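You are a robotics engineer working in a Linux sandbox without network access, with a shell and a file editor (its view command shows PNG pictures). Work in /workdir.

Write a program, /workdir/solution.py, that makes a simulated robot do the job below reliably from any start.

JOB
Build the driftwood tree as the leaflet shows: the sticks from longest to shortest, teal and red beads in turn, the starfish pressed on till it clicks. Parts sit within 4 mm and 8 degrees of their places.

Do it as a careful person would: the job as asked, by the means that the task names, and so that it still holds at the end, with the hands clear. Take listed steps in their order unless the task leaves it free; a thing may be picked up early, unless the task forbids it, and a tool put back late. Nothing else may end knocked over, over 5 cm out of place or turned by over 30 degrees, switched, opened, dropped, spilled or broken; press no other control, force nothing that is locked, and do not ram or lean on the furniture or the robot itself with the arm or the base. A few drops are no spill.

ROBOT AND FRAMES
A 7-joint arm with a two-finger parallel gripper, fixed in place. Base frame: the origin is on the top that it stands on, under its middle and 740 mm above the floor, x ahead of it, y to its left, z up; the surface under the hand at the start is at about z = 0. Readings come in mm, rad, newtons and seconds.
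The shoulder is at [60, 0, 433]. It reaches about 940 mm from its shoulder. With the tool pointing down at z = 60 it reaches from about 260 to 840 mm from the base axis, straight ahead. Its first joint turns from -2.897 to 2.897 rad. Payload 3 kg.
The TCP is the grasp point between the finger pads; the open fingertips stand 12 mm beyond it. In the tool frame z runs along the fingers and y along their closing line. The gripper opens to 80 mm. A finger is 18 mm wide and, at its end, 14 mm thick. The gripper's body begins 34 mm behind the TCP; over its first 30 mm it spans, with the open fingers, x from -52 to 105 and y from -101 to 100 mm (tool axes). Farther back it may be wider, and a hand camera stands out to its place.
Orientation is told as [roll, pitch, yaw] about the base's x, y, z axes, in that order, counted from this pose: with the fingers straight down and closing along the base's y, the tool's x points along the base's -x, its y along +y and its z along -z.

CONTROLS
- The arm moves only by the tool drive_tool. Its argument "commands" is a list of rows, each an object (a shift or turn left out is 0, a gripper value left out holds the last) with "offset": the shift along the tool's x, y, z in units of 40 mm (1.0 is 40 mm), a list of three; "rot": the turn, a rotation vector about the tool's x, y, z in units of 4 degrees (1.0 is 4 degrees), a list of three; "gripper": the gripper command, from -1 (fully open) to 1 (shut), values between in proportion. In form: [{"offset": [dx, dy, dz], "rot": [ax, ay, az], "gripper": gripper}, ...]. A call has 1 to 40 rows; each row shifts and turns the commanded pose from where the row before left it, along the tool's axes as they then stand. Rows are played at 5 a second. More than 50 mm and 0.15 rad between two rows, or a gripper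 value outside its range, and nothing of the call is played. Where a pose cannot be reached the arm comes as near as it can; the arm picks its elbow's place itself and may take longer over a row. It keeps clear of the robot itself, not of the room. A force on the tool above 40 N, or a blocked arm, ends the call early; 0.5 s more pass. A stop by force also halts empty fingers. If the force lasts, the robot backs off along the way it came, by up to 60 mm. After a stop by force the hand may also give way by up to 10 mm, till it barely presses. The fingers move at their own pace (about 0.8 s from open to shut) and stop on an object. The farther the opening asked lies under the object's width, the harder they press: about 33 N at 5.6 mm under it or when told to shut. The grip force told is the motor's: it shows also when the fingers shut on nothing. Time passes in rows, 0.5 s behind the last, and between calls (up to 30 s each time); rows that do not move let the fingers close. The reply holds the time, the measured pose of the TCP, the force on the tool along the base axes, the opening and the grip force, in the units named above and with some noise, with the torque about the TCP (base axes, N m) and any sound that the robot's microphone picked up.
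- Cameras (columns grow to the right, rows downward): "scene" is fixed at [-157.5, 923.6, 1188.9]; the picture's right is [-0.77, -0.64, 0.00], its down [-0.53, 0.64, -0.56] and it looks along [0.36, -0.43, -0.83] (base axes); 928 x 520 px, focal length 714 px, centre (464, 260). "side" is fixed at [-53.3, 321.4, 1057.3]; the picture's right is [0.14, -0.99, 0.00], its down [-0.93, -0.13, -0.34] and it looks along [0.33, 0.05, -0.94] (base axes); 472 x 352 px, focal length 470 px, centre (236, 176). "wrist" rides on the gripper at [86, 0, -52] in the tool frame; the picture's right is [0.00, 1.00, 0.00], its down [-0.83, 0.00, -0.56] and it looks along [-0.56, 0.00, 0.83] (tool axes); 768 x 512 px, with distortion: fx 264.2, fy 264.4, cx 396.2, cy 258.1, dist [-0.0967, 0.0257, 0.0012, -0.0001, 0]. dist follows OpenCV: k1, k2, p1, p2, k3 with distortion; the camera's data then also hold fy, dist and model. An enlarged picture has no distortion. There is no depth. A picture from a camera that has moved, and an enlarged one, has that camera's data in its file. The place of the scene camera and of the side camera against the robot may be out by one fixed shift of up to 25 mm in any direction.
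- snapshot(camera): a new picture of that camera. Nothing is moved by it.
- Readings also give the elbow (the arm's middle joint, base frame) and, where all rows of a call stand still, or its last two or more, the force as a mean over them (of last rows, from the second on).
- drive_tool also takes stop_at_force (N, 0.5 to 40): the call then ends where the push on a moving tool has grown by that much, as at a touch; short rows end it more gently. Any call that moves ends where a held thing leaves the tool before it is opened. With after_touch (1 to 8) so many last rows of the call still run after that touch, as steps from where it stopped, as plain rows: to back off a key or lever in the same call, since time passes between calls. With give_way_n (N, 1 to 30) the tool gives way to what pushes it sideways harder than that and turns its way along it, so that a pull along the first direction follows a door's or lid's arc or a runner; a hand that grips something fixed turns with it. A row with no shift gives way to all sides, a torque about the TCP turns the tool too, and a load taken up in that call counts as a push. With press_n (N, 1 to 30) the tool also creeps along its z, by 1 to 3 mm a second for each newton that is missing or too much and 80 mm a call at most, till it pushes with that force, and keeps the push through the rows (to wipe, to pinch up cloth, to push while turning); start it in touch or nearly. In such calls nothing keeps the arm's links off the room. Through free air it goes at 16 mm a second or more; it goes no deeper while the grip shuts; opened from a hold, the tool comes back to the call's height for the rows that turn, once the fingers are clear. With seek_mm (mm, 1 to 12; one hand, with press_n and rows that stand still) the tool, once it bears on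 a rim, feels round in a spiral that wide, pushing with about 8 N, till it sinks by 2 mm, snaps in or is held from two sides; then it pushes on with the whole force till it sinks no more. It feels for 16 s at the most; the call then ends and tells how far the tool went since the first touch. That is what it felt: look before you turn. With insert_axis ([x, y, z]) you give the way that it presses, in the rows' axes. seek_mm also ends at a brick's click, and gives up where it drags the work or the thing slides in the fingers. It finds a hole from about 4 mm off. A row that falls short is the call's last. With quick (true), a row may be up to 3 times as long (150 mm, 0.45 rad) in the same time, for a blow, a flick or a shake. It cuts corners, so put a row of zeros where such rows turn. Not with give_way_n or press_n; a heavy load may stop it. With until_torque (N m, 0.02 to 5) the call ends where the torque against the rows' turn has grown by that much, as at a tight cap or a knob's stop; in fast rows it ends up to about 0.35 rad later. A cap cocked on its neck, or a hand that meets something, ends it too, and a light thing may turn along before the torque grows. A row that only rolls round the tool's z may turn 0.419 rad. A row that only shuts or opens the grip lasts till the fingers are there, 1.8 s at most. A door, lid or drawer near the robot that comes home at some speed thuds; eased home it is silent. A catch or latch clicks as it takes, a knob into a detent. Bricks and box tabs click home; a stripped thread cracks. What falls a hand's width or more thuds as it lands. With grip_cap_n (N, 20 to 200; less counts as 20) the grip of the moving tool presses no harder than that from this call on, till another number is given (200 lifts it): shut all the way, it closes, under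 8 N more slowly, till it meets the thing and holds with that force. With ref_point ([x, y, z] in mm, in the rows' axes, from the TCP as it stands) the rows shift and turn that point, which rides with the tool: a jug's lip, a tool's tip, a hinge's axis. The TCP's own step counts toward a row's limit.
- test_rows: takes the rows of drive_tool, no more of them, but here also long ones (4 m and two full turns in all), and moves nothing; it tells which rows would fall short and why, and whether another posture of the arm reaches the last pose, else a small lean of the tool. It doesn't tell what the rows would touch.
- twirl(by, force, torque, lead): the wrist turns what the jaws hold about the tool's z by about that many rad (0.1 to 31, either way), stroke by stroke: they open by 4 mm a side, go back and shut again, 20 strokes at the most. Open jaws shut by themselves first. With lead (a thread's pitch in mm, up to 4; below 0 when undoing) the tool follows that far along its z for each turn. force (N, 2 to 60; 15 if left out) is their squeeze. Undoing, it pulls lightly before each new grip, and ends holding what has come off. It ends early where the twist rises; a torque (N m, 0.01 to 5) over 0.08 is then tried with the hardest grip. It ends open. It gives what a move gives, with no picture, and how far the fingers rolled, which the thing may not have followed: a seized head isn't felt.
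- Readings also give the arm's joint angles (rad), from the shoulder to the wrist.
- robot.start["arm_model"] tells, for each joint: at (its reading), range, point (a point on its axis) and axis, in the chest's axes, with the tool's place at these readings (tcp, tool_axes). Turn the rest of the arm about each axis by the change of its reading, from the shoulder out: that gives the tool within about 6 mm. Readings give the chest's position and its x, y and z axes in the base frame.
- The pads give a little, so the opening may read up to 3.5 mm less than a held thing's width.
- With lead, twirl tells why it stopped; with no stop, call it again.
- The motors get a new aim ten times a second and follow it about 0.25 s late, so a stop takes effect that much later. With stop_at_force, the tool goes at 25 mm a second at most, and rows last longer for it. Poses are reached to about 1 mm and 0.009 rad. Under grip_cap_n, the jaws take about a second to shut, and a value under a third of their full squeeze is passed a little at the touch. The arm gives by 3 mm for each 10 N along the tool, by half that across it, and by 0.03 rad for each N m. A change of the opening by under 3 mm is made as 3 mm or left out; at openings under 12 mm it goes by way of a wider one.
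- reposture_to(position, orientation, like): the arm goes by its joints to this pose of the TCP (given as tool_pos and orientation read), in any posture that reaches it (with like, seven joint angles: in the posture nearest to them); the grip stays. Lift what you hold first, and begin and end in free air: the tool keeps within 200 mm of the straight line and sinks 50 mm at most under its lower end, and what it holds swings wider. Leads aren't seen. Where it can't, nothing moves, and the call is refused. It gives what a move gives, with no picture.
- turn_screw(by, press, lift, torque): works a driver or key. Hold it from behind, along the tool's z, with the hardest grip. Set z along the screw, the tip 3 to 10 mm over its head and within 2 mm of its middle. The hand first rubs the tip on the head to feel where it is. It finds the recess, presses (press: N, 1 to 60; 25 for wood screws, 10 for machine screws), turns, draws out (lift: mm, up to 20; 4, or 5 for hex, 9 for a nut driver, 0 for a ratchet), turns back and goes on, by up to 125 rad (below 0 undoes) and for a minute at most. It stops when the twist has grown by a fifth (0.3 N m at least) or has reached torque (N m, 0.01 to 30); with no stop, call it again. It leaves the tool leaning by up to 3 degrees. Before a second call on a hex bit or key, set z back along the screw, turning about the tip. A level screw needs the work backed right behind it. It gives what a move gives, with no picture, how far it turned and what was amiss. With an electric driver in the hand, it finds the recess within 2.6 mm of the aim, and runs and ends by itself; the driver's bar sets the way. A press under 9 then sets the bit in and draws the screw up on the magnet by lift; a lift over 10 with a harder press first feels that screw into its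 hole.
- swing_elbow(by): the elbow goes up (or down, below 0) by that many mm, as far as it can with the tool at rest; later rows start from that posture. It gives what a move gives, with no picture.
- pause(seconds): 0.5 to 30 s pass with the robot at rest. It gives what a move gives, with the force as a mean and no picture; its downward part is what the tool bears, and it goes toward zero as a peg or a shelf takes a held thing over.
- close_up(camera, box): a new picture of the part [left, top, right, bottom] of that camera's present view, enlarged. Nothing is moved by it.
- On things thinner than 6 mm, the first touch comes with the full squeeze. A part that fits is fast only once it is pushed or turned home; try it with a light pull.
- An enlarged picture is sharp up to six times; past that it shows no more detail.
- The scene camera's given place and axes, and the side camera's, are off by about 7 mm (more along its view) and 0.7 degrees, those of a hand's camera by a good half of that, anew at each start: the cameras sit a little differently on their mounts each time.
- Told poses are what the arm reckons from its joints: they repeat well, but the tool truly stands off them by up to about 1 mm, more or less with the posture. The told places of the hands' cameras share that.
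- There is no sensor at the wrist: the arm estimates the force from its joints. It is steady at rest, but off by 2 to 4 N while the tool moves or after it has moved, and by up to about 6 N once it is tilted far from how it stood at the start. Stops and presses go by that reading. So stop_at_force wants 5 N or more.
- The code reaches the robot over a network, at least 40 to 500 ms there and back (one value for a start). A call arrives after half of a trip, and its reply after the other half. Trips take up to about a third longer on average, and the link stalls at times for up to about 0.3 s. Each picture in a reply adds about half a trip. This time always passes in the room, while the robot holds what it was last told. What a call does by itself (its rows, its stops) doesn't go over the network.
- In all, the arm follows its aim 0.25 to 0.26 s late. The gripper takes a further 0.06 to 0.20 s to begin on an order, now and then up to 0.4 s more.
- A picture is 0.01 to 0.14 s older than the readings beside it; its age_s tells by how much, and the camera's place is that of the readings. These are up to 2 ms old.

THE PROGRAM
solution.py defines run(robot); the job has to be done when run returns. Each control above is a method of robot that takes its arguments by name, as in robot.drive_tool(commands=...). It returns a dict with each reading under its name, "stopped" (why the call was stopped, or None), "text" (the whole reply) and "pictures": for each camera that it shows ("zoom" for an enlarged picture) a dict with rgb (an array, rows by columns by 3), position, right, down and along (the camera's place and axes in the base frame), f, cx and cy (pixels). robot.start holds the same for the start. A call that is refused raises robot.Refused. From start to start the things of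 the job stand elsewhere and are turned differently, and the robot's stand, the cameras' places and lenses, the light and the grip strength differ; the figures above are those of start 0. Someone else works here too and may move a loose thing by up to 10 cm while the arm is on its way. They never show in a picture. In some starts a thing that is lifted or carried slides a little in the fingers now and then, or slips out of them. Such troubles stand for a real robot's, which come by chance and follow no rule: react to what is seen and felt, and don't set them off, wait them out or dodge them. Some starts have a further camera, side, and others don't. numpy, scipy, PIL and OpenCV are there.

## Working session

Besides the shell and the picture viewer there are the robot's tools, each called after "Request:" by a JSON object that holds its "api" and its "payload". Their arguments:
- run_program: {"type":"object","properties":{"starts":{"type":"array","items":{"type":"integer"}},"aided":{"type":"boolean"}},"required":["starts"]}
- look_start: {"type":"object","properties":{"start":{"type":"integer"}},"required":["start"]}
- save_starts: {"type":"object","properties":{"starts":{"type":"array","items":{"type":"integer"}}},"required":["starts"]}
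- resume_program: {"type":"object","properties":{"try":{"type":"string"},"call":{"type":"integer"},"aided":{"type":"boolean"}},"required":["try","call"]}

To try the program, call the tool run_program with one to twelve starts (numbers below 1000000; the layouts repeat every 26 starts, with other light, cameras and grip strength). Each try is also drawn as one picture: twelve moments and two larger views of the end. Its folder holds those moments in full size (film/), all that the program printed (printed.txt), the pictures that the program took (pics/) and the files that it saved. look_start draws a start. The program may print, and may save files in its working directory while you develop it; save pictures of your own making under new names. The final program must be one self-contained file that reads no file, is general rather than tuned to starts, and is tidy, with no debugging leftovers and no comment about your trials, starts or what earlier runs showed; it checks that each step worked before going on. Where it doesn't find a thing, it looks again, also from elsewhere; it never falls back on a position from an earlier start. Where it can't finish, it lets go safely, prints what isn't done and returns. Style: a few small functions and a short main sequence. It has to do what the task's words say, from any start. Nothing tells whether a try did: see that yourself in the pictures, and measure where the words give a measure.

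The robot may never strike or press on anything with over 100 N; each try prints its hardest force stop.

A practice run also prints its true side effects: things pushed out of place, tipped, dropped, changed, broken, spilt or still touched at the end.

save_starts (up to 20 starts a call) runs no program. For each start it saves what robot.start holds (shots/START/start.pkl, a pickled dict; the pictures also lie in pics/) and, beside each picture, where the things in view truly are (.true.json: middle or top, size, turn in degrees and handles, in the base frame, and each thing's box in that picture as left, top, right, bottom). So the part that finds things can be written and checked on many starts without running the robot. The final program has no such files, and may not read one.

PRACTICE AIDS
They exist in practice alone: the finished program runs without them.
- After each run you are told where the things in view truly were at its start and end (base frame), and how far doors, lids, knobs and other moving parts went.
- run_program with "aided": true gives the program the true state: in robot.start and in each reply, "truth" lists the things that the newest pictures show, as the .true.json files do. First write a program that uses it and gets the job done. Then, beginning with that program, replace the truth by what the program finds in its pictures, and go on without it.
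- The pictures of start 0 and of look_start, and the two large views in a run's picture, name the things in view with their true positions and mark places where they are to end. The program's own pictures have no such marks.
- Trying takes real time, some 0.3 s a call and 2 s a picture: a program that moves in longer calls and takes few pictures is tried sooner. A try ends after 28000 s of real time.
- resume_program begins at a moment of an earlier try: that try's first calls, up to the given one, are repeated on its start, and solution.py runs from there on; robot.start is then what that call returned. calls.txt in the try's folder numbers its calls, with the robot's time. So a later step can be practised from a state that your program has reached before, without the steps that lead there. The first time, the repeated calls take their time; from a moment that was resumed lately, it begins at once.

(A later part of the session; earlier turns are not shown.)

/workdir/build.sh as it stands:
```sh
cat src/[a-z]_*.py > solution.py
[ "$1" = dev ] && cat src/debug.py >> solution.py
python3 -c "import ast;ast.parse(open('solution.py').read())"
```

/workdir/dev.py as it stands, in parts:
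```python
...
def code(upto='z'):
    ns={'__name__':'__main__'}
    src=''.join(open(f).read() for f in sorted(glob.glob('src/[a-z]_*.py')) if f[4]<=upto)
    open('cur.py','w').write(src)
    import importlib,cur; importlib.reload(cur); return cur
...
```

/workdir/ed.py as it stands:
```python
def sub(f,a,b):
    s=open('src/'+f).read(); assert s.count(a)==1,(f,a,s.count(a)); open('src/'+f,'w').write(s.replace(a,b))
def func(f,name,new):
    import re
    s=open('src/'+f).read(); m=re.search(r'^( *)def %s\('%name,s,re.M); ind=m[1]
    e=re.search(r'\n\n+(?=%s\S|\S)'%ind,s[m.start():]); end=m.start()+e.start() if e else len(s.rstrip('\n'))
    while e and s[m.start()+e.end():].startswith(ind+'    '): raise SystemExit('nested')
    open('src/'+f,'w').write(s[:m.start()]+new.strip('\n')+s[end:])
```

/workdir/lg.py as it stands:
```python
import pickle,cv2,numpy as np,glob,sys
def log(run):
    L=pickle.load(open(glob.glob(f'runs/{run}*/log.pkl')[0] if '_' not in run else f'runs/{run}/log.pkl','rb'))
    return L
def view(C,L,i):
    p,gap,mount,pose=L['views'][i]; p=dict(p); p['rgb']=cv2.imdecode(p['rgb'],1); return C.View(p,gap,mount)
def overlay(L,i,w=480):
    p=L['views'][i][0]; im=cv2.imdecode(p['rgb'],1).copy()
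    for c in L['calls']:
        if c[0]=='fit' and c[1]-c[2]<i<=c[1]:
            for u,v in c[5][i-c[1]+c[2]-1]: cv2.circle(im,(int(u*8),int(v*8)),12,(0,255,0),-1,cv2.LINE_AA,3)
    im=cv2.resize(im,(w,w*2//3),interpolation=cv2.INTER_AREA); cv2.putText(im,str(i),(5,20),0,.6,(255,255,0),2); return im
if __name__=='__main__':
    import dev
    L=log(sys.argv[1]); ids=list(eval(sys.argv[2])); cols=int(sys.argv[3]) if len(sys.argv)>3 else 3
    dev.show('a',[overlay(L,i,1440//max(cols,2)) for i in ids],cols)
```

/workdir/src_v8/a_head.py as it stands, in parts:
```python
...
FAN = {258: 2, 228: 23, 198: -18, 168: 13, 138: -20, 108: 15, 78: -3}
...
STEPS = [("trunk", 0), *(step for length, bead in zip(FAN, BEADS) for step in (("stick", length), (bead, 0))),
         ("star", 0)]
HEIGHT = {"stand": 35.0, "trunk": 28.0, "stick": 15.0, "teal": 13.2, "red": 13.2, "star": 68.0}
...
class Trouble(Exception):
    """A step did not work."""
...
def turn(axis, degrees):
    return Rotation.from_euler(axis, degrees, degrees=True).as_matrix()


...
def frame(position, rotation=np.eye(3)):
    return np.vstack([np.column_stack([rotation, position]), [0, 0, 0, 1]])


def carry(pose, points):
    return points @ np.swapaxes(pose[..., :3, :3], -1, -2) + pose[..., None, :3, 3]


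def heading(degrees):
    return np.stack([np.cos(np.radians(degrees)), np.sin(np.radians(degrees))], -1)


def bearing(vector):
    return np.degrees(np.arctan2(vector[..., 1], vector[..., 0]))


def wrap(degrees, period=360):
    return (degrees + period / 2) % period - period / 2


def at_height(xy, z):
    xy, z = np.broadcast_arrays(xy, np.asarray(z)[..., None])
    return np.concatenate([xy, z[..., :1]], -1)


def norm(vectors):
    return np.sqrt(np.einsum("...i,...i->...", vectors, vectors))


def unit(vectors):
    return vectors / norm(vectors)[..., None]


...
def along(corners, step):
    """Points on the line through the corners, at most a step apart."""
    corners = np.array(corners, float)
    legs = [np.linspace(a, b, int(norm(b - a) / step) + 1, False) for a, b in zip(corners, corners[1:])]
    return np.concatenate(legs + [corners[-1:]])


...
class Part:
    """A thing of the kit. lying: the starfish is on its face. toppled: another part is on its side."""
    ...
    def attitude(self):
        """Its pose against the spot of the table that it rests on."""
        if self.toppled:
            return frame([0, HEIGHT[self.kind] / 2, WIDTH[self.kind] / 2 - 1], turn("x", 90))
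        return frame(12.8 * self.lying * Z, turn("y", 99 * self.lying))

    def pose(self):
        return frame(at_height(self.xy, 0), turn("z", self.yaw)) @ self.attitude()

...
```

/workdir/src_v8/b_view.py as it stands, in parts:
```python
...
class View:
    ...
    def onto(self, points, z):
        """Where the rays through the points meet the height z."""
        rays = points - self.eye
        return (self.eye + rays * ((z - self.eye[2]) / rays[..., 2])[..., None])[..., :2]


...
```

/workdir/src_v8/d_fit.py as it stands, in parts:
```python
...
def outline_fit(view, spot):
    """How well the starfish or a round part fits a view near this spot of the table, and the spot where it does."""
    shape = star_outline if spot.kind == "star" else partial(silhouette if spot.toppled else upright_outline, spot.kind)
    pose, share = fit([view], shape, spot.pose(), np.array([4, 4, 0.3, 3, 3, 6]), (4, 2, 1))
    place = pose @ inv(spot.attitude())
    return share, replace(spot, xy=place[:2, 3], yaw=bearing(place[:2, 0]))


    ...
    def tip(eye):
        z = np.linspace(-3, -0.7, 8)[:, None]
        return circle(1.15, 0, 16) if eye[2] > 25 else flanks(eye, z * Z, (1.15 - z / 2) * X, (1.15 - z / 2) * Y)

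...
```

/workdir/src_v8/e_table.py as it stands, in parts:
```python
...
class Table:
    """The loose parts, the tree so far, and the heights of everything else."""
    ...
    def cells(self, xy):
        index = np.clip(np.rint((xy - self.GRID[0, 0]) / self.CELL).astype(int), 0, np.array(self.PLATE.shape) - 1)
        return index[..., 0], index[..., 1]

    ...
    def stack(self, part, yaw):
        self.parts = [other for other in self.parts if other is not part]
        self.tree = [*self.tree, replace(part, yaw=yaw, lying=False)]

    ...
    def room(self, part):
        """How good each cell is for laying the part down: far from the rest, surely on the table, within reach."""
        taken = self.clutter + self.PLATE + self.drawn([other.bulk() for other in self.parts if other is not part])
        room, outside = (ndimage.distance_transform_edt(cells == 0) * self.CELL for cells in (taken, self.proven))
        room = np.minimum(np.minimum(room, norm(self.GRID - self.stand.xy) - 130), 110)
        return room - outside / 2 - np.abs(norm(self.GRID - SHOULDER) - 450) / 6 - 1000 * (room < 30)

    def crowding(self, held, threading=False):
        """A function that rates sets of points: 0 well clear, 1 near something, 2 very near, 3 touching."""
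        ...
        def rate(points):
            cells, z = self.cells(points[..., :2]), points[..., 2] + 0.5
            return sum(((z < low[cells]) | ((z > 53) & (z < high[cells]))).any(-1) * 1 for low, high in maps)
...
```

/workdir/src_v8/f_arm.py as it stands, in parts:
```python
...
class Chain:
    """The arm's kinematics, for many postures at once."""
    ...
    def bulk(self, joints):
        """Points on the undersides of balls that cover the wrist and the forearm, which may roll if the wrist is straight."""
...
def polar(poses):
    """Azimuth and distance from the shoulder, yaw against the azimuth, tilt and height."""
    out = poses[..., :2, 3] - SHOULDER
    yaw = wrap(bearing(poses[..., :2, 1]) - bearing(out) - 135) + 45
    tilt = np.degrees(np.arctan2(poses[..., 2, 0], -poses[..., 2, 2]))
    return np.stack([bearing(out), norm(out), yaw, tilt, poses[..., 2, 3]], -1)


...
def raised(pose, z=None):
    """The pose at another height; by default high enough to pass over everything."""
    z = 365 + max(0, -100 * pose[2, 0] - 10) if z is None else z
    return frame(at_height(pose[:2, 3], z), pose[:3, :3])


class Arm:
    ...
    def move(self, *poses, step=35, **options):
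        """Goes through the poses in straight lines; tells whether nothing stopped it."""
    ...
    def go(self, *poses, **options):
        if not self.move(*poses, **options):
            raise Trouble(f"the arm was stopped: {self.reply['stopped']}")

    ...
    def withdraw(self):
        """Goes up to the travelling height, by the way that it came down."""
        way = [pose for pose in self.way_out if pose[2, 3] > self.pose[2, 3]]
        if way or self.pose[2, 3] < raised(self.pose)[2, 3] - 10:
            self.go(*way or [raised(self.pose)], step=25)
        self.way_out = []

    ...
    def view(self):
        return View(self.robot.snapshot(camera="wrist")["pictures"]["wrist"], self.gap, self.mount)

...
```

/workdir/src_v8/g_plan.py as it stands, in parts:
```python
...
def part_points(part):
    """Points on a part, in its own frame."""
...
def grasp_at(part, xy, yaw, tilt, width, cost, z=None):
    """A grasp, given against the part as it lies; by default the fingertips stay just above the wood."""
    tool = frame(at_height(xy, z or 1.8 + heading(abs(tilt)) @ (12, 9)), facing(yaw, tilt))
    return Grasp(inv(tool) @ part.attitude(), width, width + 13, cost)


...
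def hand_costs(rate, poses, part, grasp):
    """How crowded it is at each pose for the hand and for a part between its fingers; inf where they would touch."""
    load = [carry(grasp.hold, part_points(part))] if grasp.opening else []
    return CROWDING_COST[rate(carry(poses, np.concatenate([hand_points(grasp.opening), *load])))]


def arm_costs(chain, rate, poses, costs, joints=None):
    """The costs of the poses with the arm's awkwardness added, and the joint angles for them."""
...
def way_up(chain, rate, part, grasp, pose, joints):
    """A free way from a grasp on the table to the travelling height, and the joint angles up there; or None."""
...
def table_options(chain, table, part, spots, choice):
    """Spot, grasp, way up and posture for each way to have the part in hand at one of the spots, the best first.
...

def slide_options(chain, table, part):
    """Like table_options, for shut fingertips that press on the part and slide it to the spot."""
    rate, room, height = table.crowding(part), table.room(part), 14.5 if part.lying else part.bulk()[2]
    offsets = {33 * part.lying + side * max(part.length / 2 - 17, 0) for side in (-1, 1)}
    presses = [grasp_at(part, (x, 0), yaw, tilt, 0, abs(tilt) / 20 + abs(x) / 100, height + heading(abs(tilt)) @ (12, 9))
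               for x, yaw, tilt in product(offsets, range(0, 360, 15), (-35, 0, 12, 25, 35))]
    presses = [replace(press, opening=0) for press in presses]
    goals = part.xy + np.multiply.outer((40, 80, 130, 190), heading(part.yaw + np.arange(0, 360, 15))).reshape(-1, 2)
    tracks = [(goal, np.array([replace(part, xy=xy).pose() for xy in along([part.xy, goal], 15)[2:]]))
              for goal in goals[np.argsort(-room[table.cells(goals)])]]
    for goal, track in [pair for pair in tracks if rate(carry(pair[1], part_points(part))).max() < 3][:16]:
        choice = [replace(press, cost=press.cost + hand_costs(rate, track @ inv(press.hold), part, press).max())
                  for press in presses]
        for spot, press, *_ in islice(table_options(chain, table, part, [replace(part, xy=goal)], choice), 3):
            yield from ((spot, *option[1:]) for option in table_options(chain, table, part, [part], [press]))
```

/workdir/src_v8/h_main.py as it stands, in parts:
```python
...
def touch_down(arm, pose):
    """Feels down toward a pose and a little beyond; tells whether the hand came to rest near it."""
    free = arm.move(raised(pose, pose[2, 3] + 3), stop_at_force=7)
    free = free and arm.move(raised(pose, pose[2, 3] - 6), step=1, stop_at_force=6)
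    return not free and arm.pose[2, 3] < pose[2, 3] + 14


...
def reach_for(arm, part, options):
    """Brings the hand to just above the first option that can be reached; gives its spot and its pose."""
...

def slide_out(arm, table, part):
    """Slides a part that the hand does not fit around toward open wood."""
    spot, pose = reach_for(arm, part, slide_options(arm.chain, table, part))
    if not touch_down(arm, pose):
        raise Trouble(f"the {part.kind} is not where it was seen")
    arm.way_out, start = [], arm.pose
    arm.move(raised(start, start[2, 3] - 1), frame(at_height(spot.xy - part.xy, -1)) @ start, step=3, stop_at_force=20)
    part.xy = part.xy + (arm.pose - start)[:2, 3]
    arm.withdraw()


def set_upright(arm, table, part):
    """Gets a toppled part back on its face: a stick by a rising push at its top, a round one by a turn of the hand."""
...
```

```bash
cd /workdir && cat ed.py && python3 - <<'E'
from ed import *
func('g_plan.py','slide_options','''def push_options(chain, table, part):
    """Like table_options, for shut fingertips that come down behind the part and push it to the spot."""
    rate, room, (ends, radius, _) = table.crowding(part), table.room(part), part.bulk()
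    goals = part.xy + np.multiply.outer((50, 90, 135), heading(part.yaw + np.arange(0, 360, 15))).reshape(-1, 2)
    tracks = [(goal, np.array([replace(part, xy=xy).pose() for xy in along([part.xy, goal], 15)[1:]]))
              for goal in goals[np.argsort(-room[table.cells(goals)])]]
    for goal, track in [pair for pair in tracks if rate(carry(pair[1][1:], part_points(part))).max() < 3][:24]:
        way, flat = bearing(goal - part.xy) - part.yaw, turn("z", part.yaw)[:2, :2]
        behind = (np.array([ends.mean(0), *ends[:2 * bool(part.length)]]) - part.xy) @ flat - (radius + 22) * heading(way)
        pushes = [replace(grasp_at(part, xy, way + yaw, tilt, 0, abs(tilt) / 20 + (yaw % 90 > 0) + norm(xy) / 60), opening=0)
                  for xy, yaw, tilt in product(behind, range(0, 360, 15), (-30, -15, 0, 15, 30))]
        for _, push, *start in islice(table_options(chain, table, replace(part), [part], pushes), 10):
            if np.isfinite(hand_costs(rate, track @ inv(push.hold), part, push)).all():
                yield from ((spot, push, *start) for spot, *_ in table_options(chain, table, part, [replace(part, xy=goal)], [push]))
''')
E
cat > t28.py <<'E'
import dev,lg,numpy as np,sys,time,cv2
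C=dev.code(); from cur import *
def setup(run,k,n,direction,drop=()):
    L=lg.log(run); chain=Chain(L['start'])
    parts,stand,cl=L['tables'][k]
    table=Table(); table.parts,table.stand,table.clutter=[Part(**p) for p in parts],Part(**stand),np.float32(cl)
    P=np.array([p['xy'] for p in L['tables'][0][0]]); cv2.fillConvexPoly(table.proven, cv2.convexHull(np.int32(np.stack(table.cells(P)[::-1],1))), 1)
    table.tree=[Part(k,table.stand.xy,direction+FAN.get(l,0),l) for k,l in STEPS[:n]]
    table.parts=[p for p in table.parts if (p.kind,p.length) not in drop]
    return chain,table
def show(name,chain,table,part):
    t=time.time(); print(name,part)
    for s,g,w,j in islice(push_options(chain,table,part),4): print('   to',np.round(s.xy-part.xy),'from',np.round(w[0][:2,3]-part.xy),np.round(polar(w[0])),round(g.cost,1),round(time.time()-t,1))
    print('   done',round(time.time()-t,1))
get=lambda table,k,l=0:[p for p in table.parts if (p.kind,p.length)==(k,l)][0]
c,t=setup('040_start150',0,1,168,[('stick',78),('trunk',0)]); show('150',c,t,get(t,'stick',108))
c,t=setup('040_start150',0,1,168,[('stick',138),('trunk',0)]); show('150',c,t,get(t,'star'))
c,t=setup('040_start138',0,1,156,[('trunk',0)]); p=get(t,'star'); show('138',c,t,p); p.xy=np.array([196,-150.]); p.yaw=160; show('138',c,t,p)
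c,t=setup('039_start125',-1,15,36); show('125',c,t,get(t,'star'))
c,t=setup('039_start121',0,1,36,[('trunk',0)]); show('121',c,t,get(t,'star'))
c,t=setup('040_start149',0,1,36,[('trunk',0)]); show('149',c,t,min(t.parts,key=lambda p:norm(p.xy-(93,252))))
E
python3 - < t28.py
```

```text
def sub(f,a,b):
    s=open('src/'+f).read(); assert s.count(a)==1,(f,a,s.count(a)); open('src/'+f,'w').write(s.replace(a,b))
def func(f,name,new):
    import re
    s=open('src/'+f).read(); m=re.search(r'^( *)def %s\('%name,s,re.M); ind=m[1]
    e=re.search(r'\n\n+(?=%s\S|\S)'%ind,s[m.start():]); end=m.start()+e.start() if e else len(s.rstrip('\n'))
    while e and s[m.start()+e.end():].startswith(ind+'    '): raise SystemExit('nested')
    open('src/'+f,'w').write(s[:m.start()]+new.strip('\n')+s[end:])
150 Part(kind='stick', xy=array([ 493.64433092, -128.48418931]), yaw=np.float64(39.2645867606394), length=108, lying=False, toppled=False, failures=0, moves=0)
   to [-70. -57.] from [61. 50.] [ -9. 501. -42.  15.  16.] 2.1 0.6
   to [-70. -57.] from [61. 50.] [ -9. 501. -27.  15.  16.] 3.1 0.7
   to [-70. -57.] from [61. 50.] [ -9. 501. -57.  15.  16.] 3.1 0.9
   to [-18. -47.] from [46. 61.] [ -8. 484. -28.  15.  16.] 3.0 1.5
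   done 1.5
150 Part(kind='star', xy=array([  23., -158.]), yaw=270, length=0, lying=True, toppled=False, failures=0, moves=0)
   done 2.3
138 Part(kind='star', xy=array([ 484.85769912, -131.12835554]), yaw=50, length=0, lying=True, toppled=False, failures=0, moves=0)
   to [47. 17.] from [-33.   5.] [-18. 412.   8. -15.  16.] 2.3 2.4
   to [41. 29.] from [-26.  -8.] [-19. 423. -51.  15.  16.] 2.2 3.2
   to [41. 29.] from [-26.  -8.] [-19. 423.   9. -15.  16.] 2.2 3.7
   to [41. 29.] from [-26.  -8.] [-19. 423. 189.  15.  16.] 2.2 4.3
   done 4.3
138 Part(kind='star', xy=array([ 196., -150.]), yaw=160, length=0, lying=True, toppled=False, failures=0, moves=0)
   done 5.6
125 Part(kind='star', xy=array([502.48245903, 604.26383885]), yaw=20, length=0, lying=True, toppled=False, failures=18, moves=10)
   done 4.0
121 Part(kind='star', xy=array([ 225.48245903, -133.73616115]), yaw=20, length=0, lying=True, toppled=False, failures=0, moves=0)
   to [111.  77.] from [-16. -22.] [-46. 215. -24.  15.  16.] 2.2 0.7
   to [74. 52.] from [-16. -22.] [-46. 215. -24.  15.  16.] 2.2 1.3
   to [41. 29.] from [-16. -22.] [-46. 215. -24.  15.  16.] 2.2 1.8
   to [21. 45.] from [  6. -41.] [-45. 245.  95.  30.  17.] 3.2 2.8
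   done 2.8
149 Part(kind='red', xy=array([ 93.12627729, 251.69721476]), yaw=np.float64(0.0), length=0, lying=False, toppled=False, failures=0, moves=0)
   done 3.3
```

```bash
cd /workdir && sed -e '/^c,t=/d' t28.py > t29.py && cat >> t29.py <<'E'
def diag(chain,table,part,gap=22):
    print(part.xy,part.yaw)
    rate,rall,(ends,radius,_)=table.crowding(part),table.crowding(replace(part)),part.bulk(); room=table.room(part)
    for way in range(0,360,15):
        w=way-part.yaw; xy=(ends.mean(0)-part.xy)@turn('z',part.yaw)[:2,:2]-(radius+gap)*heading(w)
        G=[replace(grasp_at(part,xy,w+yaw,tilt,0,0),opening=0) for tilt in (-45,-30,-15,0,15,30,45) for yaw in range(0,360,15)]
        poses=np.array([part.pose()@inv(g.hold) for g in G]); hc=hand_costs(rall,poses,part,G[0]); c,J=arm_costs(chain,rall,poses,hc)
        ok=np.nonzero(np.isfinite(c))[0]
        W=[k for k in ok[np.argsort(c[ok])][:12] if way_up(chain,rall,part,G[k],poses[k],J[k])]
        tr=[rate(carry(replace(part,xy=part.xy+d*heading(way)).pose()[None],part_points(part)))[0] for d in (30,50,90,135)]
        print(way,'hand',np.isfinite(hc).sum(),'arm',len(ok),'way',[np.round(polar(poses[k])[2:4]).astype(int).tolist() for k in W][:5],'track',np.array(tr),'room',np.round(room[table.cells(part.xy+np.outer((50,90,135),heading(way)))]))
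c,t=setup('040_start150',0,1,168,[('stick',138),('trunk',0)]); diag(c,t,get(t,'star'))
c,t=setup('039_start125',-1,15,36); diag(c,t,get(t,'star'))
E
python3 - < t29.py | grep -v "arm 0"
```

```text
[  23. -158.] 270
15 hand 5 arm 5 way [[9, 45], [-21, 45], [-21, 30], [159, -30], [174, -15]] track [0 0 0 0] room [-1035. -1047. -1043.]
30 hand 10 arm 9 way [[-23, 15], [157, -15], [-23, 45], [-38, 45], [-23, 30]] track [0 0 0 0] room [-1051. -1055. -1055.]
45 hand 29 arm 23 way [[-26, 30], [154, -30], [-11, 15], [-26, 15], [-41, 15]] track [0 0 2 3] room [-1055. -1059. -1061.]
60 hand 30 arm 19 way [[-15, 30], [165, -30], [-15, 15], [-30, 15], [165, -15]] track [0 0 3 3] room [-1060. -1068. -1076.]
75 hand 36 arm 19 way [[-3, 15], [-18, 15], [177, -15], [162, -15], [-3, 45]] track [0 2 3 3] room [-1066. -1080. -1096.]
90 hand 38 arm 19 way [[9, 15], [189, -15], [-6, 45], [9, 45], [24, 45]] track [0 3 3 3] room [-1071. -1090. -1109.]
105 hand 32 arm 15 way [[20, 15], [200, -15], [5, 30], [20, 45], [20, 30]] track [0 2 3 3] room [-1075. -1095. -1116.]
120 hand 30 arm 17 way [[32, 15], [17, 45], [32, 45], [47, 45], [17, 30]] track [0 1 3 3] room [-1077. -1098. -1119.]
135 hand 21 arm 11 way [[44, 45], [59, 45], [29, 30], [44, 30], [59, 30]] track [0 0 3 3] room [-1076. -1097. -1118.]
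150 hand 9 arm 4 way [[42, 45], [57, 45], [42, 30], [222, -30]] track [0 0 0 0] room [-1073. -1094. -1113.]
345 hand 1 arm 1 way [[-2, 45]] track [0 0 0 0] room [-7.  8. 23.]
[502.48245903 604.26383885] 20
0 hand 21 arm 21 way [[-56, 0], [-71, 0], [-41, -15], [124, 0], [-56, -15]] track [3 3 3 3] room [-1109. -1146. -1174.]
15 hand 12 arm 12 way [[-40, -15], [140, 15], [-40, -30], [140, 30], [-70, 0]] track [2 2 3 3] room [-1097. -1151. -1179.]
30 hand 6 arm 5 way [[-39, -15], [-54, -15], [141, 15], [-39, -30], [141, 30]] track [2 2 3 2] room [  -88. -1151. -1171.]
315 hand 28 arm 3 way [[-117, 15], [-72, -15], [108, 15]] track [3 3 3 3] room [-1105. -1115. -1127.]
330 hand 30 arm 18 way [[-72, 0], [-87, 0], [108, 0], [-102, 0], [-87, -15]] track [3 3 3 3] room [-1113. -1129. -1147.]
345 hand 26 arm 23 way [[-56, 0], [-71, 0], [-86, 0], [124, 0], [-71, -15]] track [3 3 3 3] room [-1117. -1139. -1162.]
```

```bash
cd /workdir && python3 - <<'E'
from ed import *
func('g_plan.py','push_options','''def slide_options(chain, table, part):
    """Like table_options, for shut fingertips that push the part to the spot, or else drag it there by its top."""
    rate, room, (ends, radius, height) = table.crowding(part), table.room(part), replace(part, xy=np.zeros(2), yaw=0).bulk()
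    goals = part.xy + np.multiply.outer((50, 90, 135), heading(part.yaw + np.arange(0, 360, 15))).reshape(-1, 2)
    tracks = [(goal, np.array([replace(part, xy=xy).pose() for xy in along([part.xy, goal], 15)[2:]]))
              for goal in goals[np.argsort(-room[table.cells(goals)])]]
    tracks = [pair for pair in tracks if rate(carry(pair[1], part_points(part))).max() < 3][:24]
    for top, (goal, track) in product((0, 14.5 if part.lying else height), tracks):
        way = bearing(goal - part.xy) - part.yaw
        places = np.linspace(*0.85 * ends, 3) if part.length else ends.mean(0)[None]
        tips = [grasp_at(part, xy, way + yaw, tilt, 0, abs(tilt) / 20 + (yaw % 90 > 0), top + heading(abs(tilt)) @ (12, 9) + 2)
                for xy, yaw, tilt in product(places - (radius + 22) * heading(way) * (not top), range(0, 360, 15), range(-30, 46, 15))]
        starts = table_options(chain, table, part if top else replace(part), [part], [replace(tip, opening=0) for tip in tips])
        for _, tip, *start in islice(starts, 10):
            if np.isfinite(hand_costs(rate, track @ inv(tip.hold), part, tip)).all():
                yield from ((end[0], tip, *start) for end in table_options(chain, table, part, [replace(part, xy=goal)], [tip]))
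''')
E
sed -i 's/push_options/slide_options/' t28.py; python3 - < t28.py
```

```text
150 Part(kind='stick', xy=array([ 493.64433092, -128.48418931]), yaw=np.float64(39.2645867606394), length=108, lying=False, toppled=False, failures=0, moves=0)
   to [-18. -47.] from [41. 57.] [ -9. 480. -57.  15.  16.] 1.8 1.2
   to [ -5. -50.] from [ 4. 36.] [-12. 447. -39.  15.  16.] 1.8 2.9
   to [-70. -57.] from [-28. -23.] [-21. 433. -30.  15.  31.] 0.8 9.2
   to [-70. -57.] from [0. 0.] [-17. 452. -34.  15.  31.] 0.8 9.4
   done 9.4
150 Part(kind='star', xy=array([  23., -158.]), yaw=270, length=0, lying=True, toppled=False, failures=0, moves=0)
   to [ 87. -23.] from [-55. -18.] [-118.  198.   -2.   45.   17.] 3.2 2.5
   to [ 48. -13.] from [-55. -18.] [-118.  198.   -2.   45.   17.] 3.2 3.0
   to [117. -68.] from [ -0. -32.] [-101.  194.  -19.   45.   31.] 2.2 3.5
   to [117. -68.] from [ -0. -32.] [-101.  194.  -19.   30.   31.] 1.5 3.6
   done 3.6
138 Part(kind='star', xy=array([ 484.85769912, -131.12835554]), yaw=50, length=0, lying=True, toppled=False, failures=0, moves=0)
   to [47. 17.] from [-33.   5.] [-18. 412.   8. -15.  16.] 1.8 2.6
   to [41. 29.] from [-26.  -8.] [-19. 423. -51.  15.  16.] 1.8 3.1
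   to [41. 29.] from [-26.  -8.] [-19. 423.   9. -15.  16.] 1.8 3.7
   to [41. 29.] from [-26.  -8.] [-19. 423. 189.  15.  16.] 1.8 4.2
   done 4.2
138 Part(kind='star', xy=array([ 196., -150.]), yaw=160, length=0, lying=True, toppled=False, failures=0, moves=0)
   to [-38. -32.] from [13. 48.] [-34. 181.  44.  45.  17.] 3.2 4.8
   to [69. 58.] from [-31.  11.] [-53. 174.   3.  30.  31.] 1.5 5.3
   to [69. 58.] from [-31.  11.] [-53. 174.   3.  45.  31.] 2.2 5.4
   to [69. 58.] from [-31.  11.] [-53. 174.  48.  30.  31.] 2.5 5.5
   done 5.5
125 Part(kind='star', xy=array([502.48245903, 604.26383885]), yaw=20, length=0, lying=True, toppled=False, failures=18, moves=10)
   to [-133.   23.] from [31. 11.] [ 52. 776. -62. -30.  31.] 1.5 3.0
   to [-133.   23.] from [31. 11.] [ 52. 776. 118.  45.  31.] 2.2 3.1
   to [-133.   23.] from [31. 11.] [ 52. 776. -77. -30.  31.] 2.5 3.2
   to [-133.   23.] from [31. 11.] [ 52. 776. 103.  45.  31.] 3.2 3.3
   done 3.3
121 Part(kind='star', xy=array([ 225.48245903, -133.73616115]), yaw=20, length=0, lying=True, toppled=False, failures=0, moves=0)
   to [111.  77.] from [-16. -22.] [-46. 215. -24.  15.  16.] 1.8 0.6
   to [74. 52.] from [-16. -22.] [-46. 215. -24.  15.  16.] 1.8 1.1
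   to [41. 29.] from [-16. -22.] [-46. 215. -24.  15.  16.] 1.8 1.4
   to [21. 45.] from [  6. -41.] [-45. 245.  95.  30.  17.] 2.5 2.2
   done 2.2
149 Part(kind='red', xy=array([ 93.12627729, 251.69721476]), yaw=np.float64(0.0), length=0, lying=False, toppled=False, failures=0, moves=0)
   to [130.  35.] from [0. 0.] [ 83. 254.  -8.  30.  30.] 2.5 5.9
   to [90.  0.] from [0. 0.] [ 83. 254.  -8.  30.  30.] 2.5 6.2
   to [87. 23.] from [0. 0.] [ 83. 254.  -8.  30.  30.] 2.5 6.5
   to [135.   0.] from [0. 0.] [ 83. 254.  -8.  30.  30.] 2.5 6.8
   done 6.8
```

```bash
cd /workdir && python3 - <<'E'
from ed import *
func('g_plan.py','slide_options','''def fingertip_poses(part, way, on_top):
    """Shut fingertips on the part's top, or on the wood behind it for a push this way in its own frame."""
    ends, radius, height = replace(part, xy=np.zeros(2), yaw=0).bulk()
    behind = radius + 22 + ends[1, 0] * (part.length > 0) * (abs(wrap(way, 180)) < 20)
    places = np.unique(ends - 6 * np.sign(ends), axis=0) if on_top else [ends.mean(0) - behind * heading(way)]
    level = (14.5 if part.lying else height) if on_top else 2
    tips = [grasp_at(part, xy, way + yaw, tilt, 0, abs(tilt) / 20 + (yaw % 90 > 0), level + heading(abs(tilt)) @ (12, 9))
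            for xy, yaw, tilt in product(places, range(0, 360, 15), range(-30, 46, 15))]
    return [replace(tip, opening=0) for tip in tips]


def slide_options(chain, table, part):
    """Like table_options, for shut fingertips that push the part to the spot, or else drag it there by its top."""
    rate, room = table.crowding(part), table.room(part)
    goals = part.xy + np.multiply.outer((50, 90, 135), heading(part.yaw + np.arange(0, 360, 15))).reshape(-1, 2)
    tracks = [(goal, np.array([replace(part, xy=xy).pose() for xy in along([part.xy, goal], 15)[2:]]))
              for goal in goals[np.argsort(-room[table.cells(goals)])]]
    tracks = [pair for pair in tracks if rate(carry(pair[1], part_points(part))).max() < 3][:24]
    for on_top, (goal, track) in product((False, True), tracks):
        tips = fingertip_poses(part, bearing(goal - part.xy) - part.yaw, on_top)
        for _, tip, *start in islice(table_options(chain, table, part if on_top else copy(part), [part], tips), 10):
            if np.isfinite(hand_costs(rate, track @ inv(tip.hold), part, tip)).all():
                yield from ((end[0], tip, *start) for end in table_options(chain, table, part, [replace(part, xy=goal)], [tip]))
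''')
sub('g_plan.py',"places = np.unique(ends - 6 * np.sign(ends), axis=0) if on_top else [ends.mean(0) - behind * heading(way)]","places = ends if on_top and part.length else [ends.mean(0) - behind * heading(way) * (not on_top)]")
func('h_main.py','slide_out','''def slide_out(arm, table, part):
    """Slides a part that the hand does not fit around toward open wood."""
    spot, pose = reach_for(arm, part, slide_options(arm.chain, table, part))
    if not touch_down(arm, pose):
        raise Trouble(f"the {part.kind} is not where it was seen")
    on_top, shift = carry(pose, 12 * Z)[0, 2] > 12, at_height(spot.xy - part.xy, 0)
    arm.way_out, start = [], raised(arm.pose, arm.pose[2, 3] + (-1 if on_top else 2))
    arm.move(start, frame(shift) @ start, step=3, stop_at_force=20 if on_top else 8)
    part.xy = part.xy + (arm.pose - start)[:2, 3]
    arm.go(frame(8 * on_top * Z - 8 * unit(shift)) @ arm.pose)
    arm.withdraw()
''')
E
python3 - < t28.py | grep -A1 Part
```

```text
150 Part(kind='stick', xy=array([ 493.64433092, -128.48418931]), yaw=np.float64(39.2645867606394), length=108, lying=False, toppled=False, failures=0, moves=0)
   to [-70. -57.] from [61. 50.] [ -9. 501. -42.  15.  16.] 0.8 0.5
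--
150 Part(kind='star', xy=array([  23., -158.]), yaw=270, length=0, lying=True, toppled=False, failures=0, moves=0)
   to [ 87. -23.] from [-55. -18.] [-118.  198.   -2.   45.   17.] 3.2 3.1
--
138 Part(kind='star', xy=array([ 484.85769912, -131.12835554]), yaw=50, length=0, lying=True, toppled=False, failures=0, moves=0)
   to [47. 17.] from [-33.   5.] [-18. 412.   8. -15.  16.] 1.8 3.3
--
138 Part(kind='star', xy=array([ 196., -150.]), yaw=160, length=0, lying=True, toppled=False, failures=0, moves=0)
   to [-38. -32.] from [13. 48.] [-34. 181.  44.  45.  17.] 3.2 6.5
--
125 Part(kind='star', xy=array([502.48245903, 604.26383885]), yaw=20, length=0, lying=True, toppled=False, failures=18, moves=10)
   to [-133.   23.] from [31. 11.] [ 52. 776. -62. -30.  29.] 1.5 4.0
--
121 Part(kind='star', xy=array([ 225.48245903, -133.73616115]), yaw=20, length=0, lying=True, toppled=False, failures=0, moves=0)
   to [111.  77.] from [-16. -22.] [-46. 215. -24.  15.  16.] 1.8 0.8
--
149 Part(kind='red', xy=array([ 93.12627729, 251.69721476]), yaw=np.float64(0.0), length=0, lying=False, toppled=False, failures=0, moves=0)
   to [130.  35.] from [0. 0.] [ 83. 254.  -8.  30.  28.] 2.5 6.0
```

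```bash
cd /workdir && sh build.sh dev && python3 lg.py 040_start150 '[149,153,157,175,179,183]' 3; grep -B1 "measured (<star" runs/040_start150/debug.txt | cut -c1-150
```

```text
 1210.0    fit share 0.59 shift [ 3.18  8.15 -5.19] turn [1.  5.8 1. ]
 1210.0 measured (<star [  30.8 -162.1] 270 lying>) -> <star [  32.7 -153.7] -89 lying> [0.2s, view 149]
--
 1239.6    fit share 0.56 shift [ 0.44  2.36 -1.02] turn [1.6 7.  1.9]
 1239.6 measured (<star [  30.8 -161.1] 270 lying>) -> <star [  29.7 -158.4] -88 lying> [0.3s, view 153]
--
 1281.1    fit share 0.60 shift [ 2.51  6.19 -2.6 ] turn [ 2.3 -6.8 -5.4]
 1281.1 measured (<star [  32.6 -160.6] 290 lying>) -> <star [  36.6 -154. ] -75 lying> [0.3s, view 157]
--
 1438.0    fit share 0.59 shift [ 0.52  5.64 -4.31] turn [-0.8  6.3  4.3]
 1438.0 measured (<star [  39.8 -157.4] 280 lying>) -> <star [  38.9 -152. ] -76 lying> [0.2s, view 175]
--
 1475.2    fit share 0.55 shift [ 4.04 10.78 -4.52] turn [ 4.1 -7.7 -5.8]
 1475.2 measured (<star [  34.6 -159.8] 290 lying>) -> <star [  40.4 -148.2] -76 lying> [0.2s, view 179]
--
 1502.4    fit share 0.67 shift [ 2.52  2.48 -0.27] turn [ 2.9 -6.3 -5.8]
 1502.4 measured (<star [  34.4 -158.3] 290 lying>) -> <star [  38.4 -155.2] -76 lying> [0.3s, view 183]
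--
 1660.7    fit share 0.81 shift [-2.05 -1.19  0.27] turn [ 5.6 -3.8 -1.2]
 1660.7 measured (<star [  -6.1 -290. ] 150 lying>) -> <star [  -7.3 -290. ] 149 lying> [0.2s, view 200]
```

View /workdir/view/a.png

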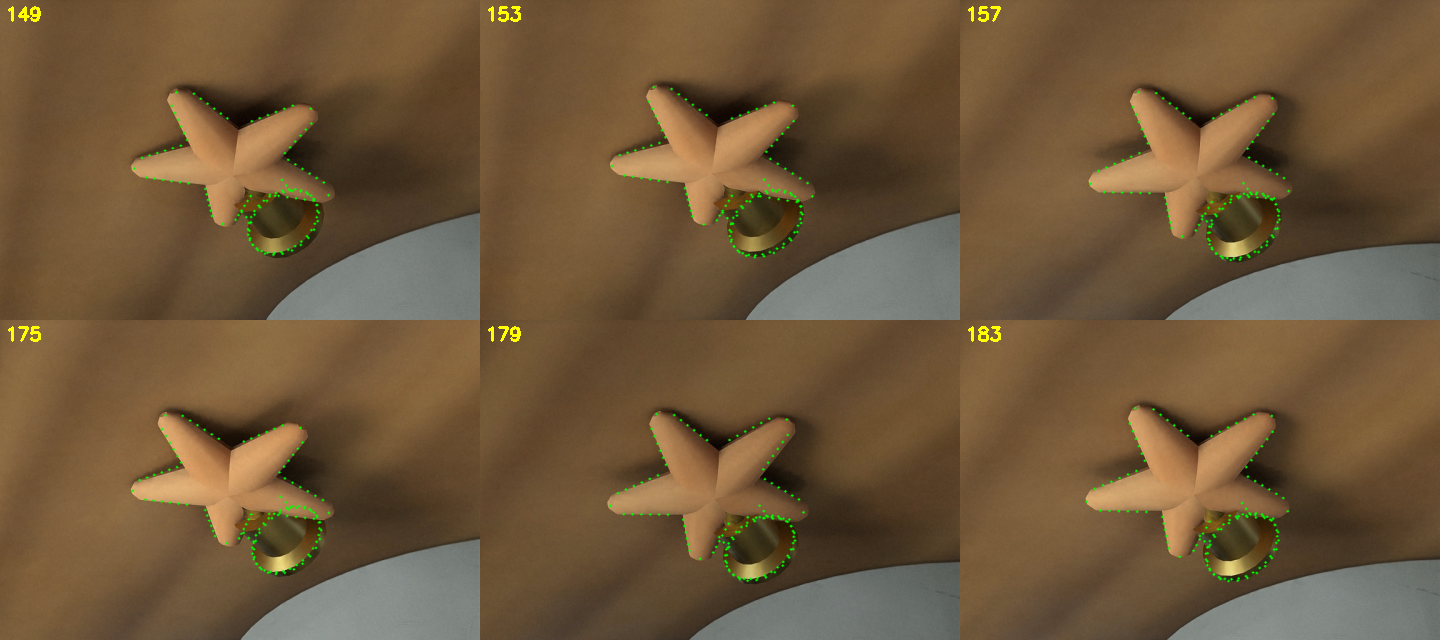

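```bash
cd /workdir && python3 - <<'E'
from ed import *
sub('d_fit.py','''    place = pose @ inv(spot.attitude())
    return share, replace(spot, xy=place[:2, 3], yaw=bearing(place[:2, 0]))
''','''    spot = replace(spot, yaw=bearing((pose @ inv(spot.attitude()))[:2, 0]))
    meant, found = carry(np.array([spot.pose(), pose]), HEIGHT[spot.kind] / 2 * Z)[:, 0]
    return share, replace(spot, xy=spot.xy + view.onto(found, meant[2]) - meant[:2])
''')
E
cat > t30.py <<'E'
import dev,lg,numpy as np,sys,pickle,cv2,re,glob
C=dev.code(); from cur import *
for d in sorted(glob.glob('runs/039*')+glob.glob('runs/040*')):
    L=lg.log(d[5:]); lines=open(d+'/debug.txt').read().split('\n')
    for k,l in enumerate(lines):
        m=re.search(r'measured \(<star \[(.*?)\] (-?\d+)( lying)?>\) -> (None|<\S+ \[(.*?)\]).*view (\d+)',l)
        if m and m[4]!='None':
            s=Part('star',np.array(m[1].split(),float),float(m[2]),0,bool(m[3])); v=lg.view(C,L,int(m[6]))
            sh,r=outline_fit(v,s); old=np.array(m[5].split(),float); R=turn('z',s.yaw)[:2,:2]
            nxt=[x[8:62] for x in lines[k+1:k+14] if ' held <' in x or 'TROUBLE' in x or 'left the tool' in x][:1]
            print(d[5:],m[3],'old',np.round((old-s.xy)@R,1),'new',np.round((r.xy-s.xy)@R,1),re.search(r'shift \[.*?(\S+) *\]',lines[k-1])[1],*nxt)
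E
python3 - < t30.py
```

```text
039_start105  lying old [0.6 1.5] new [0.6 1.6] -0.29
039_start105  lying old [-0.6 -1. ] new [-0.7 -2.6] -0.46
039_start107  lying old [-2.9  1.3] new [-0.3  1.4] -6.05
039_start107  lying old [-1.1  2.3] new [-1.2  0.7] -0.44
039_start110  lying old [-0.7 -3. ] new [-1. -3.] -1.05
039_start113  lying old [-1.5 -2.2] new [ 0.1 -2.3] -4.71
039_start113  lying old [-0.3 -0.2] new [-0.2 -1.9] -0.07
039_start114  lying old [ 1.4 -0.9] new [ 1.4 -1. ] -0.12    reply stopped in row 19: the held thing left the to
039_start114  lying old [ 0.5 -1.6] new [ 0.6 -3.2] -0.14
039_start116  lying old [-0.2  0.8] new [-0.1  0.8] -0.05
039_start116  lying old [-0.3  2. ] new [0.8 0.7] 0.17
039_start117  lying old [-0.  -0.8] new [-0.  1.] -0.01
039_start120  lying old [-2.  -0.9] new [-0.1 -0.9] -4.57
039_start120  lying old [ 1.3 -3.7] new [ 1.1 -2.2] -0.53    reply stopped in row 6: the held thing left the too
039_start120  lying old [0.5 2.7] new [0.3 1.1] -0.44
039_start121  lying old [-4.8  6.3] new [-1.7  3.9] -4.04 pick TROUBLE the star is not where it was seen
039_start121  lying old [-4.7  5.7] new [-1.8  3.6] -3.86
039_start121  lying old [ 0.3 -0.7] new [0.8 0.9] 0.66
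039_start125  lying old [-0.1 -2.5] new [ 0.1 -2.9] -2.13
039_start125  lying old [-0.3 -0.6] new [-0.3 -2.1] -0.17
039_start126  lying old [1.  1.5] new [0.9 1.5] -0.8
039_start126  lying old [-0.8 -1.1] new [-0.5 -1.8] -0.17
039_start129 None old [-1.4 -2.3] new [-1.6 -2.5] -0.49
039_start129 None old [-1.   0.1] new [-1.   0.2] 0.23
040_start117  lying old [-0.9 -1.5] new [-0.7  0.1] -0.19    reply stopped in row 7: the held thing left the too
040_start117  lying old [0.1 1.6] new [0.  0.1] -0.28
040_start117  lying old [ 0.  -0.6] new [-0.1 -2.2] -0.55    reply stopped in row 5: the held thing left the too
040_start117  lying old [ 1.2 -4.7] new [ 0.9 -3. ] -0.51    reply stopped in row 1: the held thing left the too
040_start117  lying old [0.6 2.5] new [0.5 1. ] -0.4
040_start130  lying old [ 2.1 -0.5] new [ 2.2 -0.5] -0.06
040_start130  lying old [ 1.3 -0.3] new [0.7 1.3] -1.5
040_start132  lying old [0.2 1.8] new [-0.1  3.3] -1.15
040_start134  lying old [0.9 1.5] new [1.5 1.4] 0.7
040_start134  lying old [-0.8 -0.4] new [-0.6 -2. ] 0.08
040_start135 None old [1.5 1.2] new [1.5 1.1] -0.07
040_start135 None old [ 1.7 -0.8] new [ 1.7 -0.5] 1.15
040_start137  lying old [ 0.2 -0.3] new [ 0.4 -0.3] 0.03
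040_start137  lying old [ 0.4 -3.4] new [ 0.4 -1.8] -0.2
040_start138  lying old [-0.2  1.4] new [-0.4  1.2] -1.03    reply stopped in row 19: the held thing left the to
040_start138  lying old [2.1 2.8] new [1.8 1.2] -0.48
040_start144  lying old [-0.3  1.1] new [-0.   2.7] -0.11
040_start145 None old [ 0.2 -0.7] new [ 0.2 -0.3] 1.14
040_start148  lying old [1.8 1.9] new [1.6 1.9] -0.76
040_start149  lying old [0.3 0.2] new [-1.2  1.1] -6.13
040_start150  lying old [-8.4  1.9] new [-1.8  0.2] -5.19 pick TROUBLE the star is not where it was seen
040_start150  lying old [-2.7 -1.1] new [-1.2 -0. ] -1.02    reply stopped in row 3: the held thing left the too
040_start150  lying old [-4.8  6. ] new [-1.8  2.5] -2.6 pick TROUBLE the fingers met something above the star
040_start150  lying old [-5.5  0.1] new [-0.1 -1.2] -4.31 pick TROUBLE the fingers met something above the star
040_start150  lying old [-8.9  9.4] new [-3.2  4.1] -4.52 pick TROUBLE the star is not where it was seen
040_start150  lying old [-1.5  4.8] new [-1.2  3.1] -0.27    reply stopped in row 15: the held thing left the to
040_start150  lying old [1.  0.6] new [1.4 2. ] 0.27
```

```bash
cd /workdir && sh build.sh dev && (python3 - < t21.py > /tmp/t21.txt 2>&1 &)
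```

```text
(no output)
```

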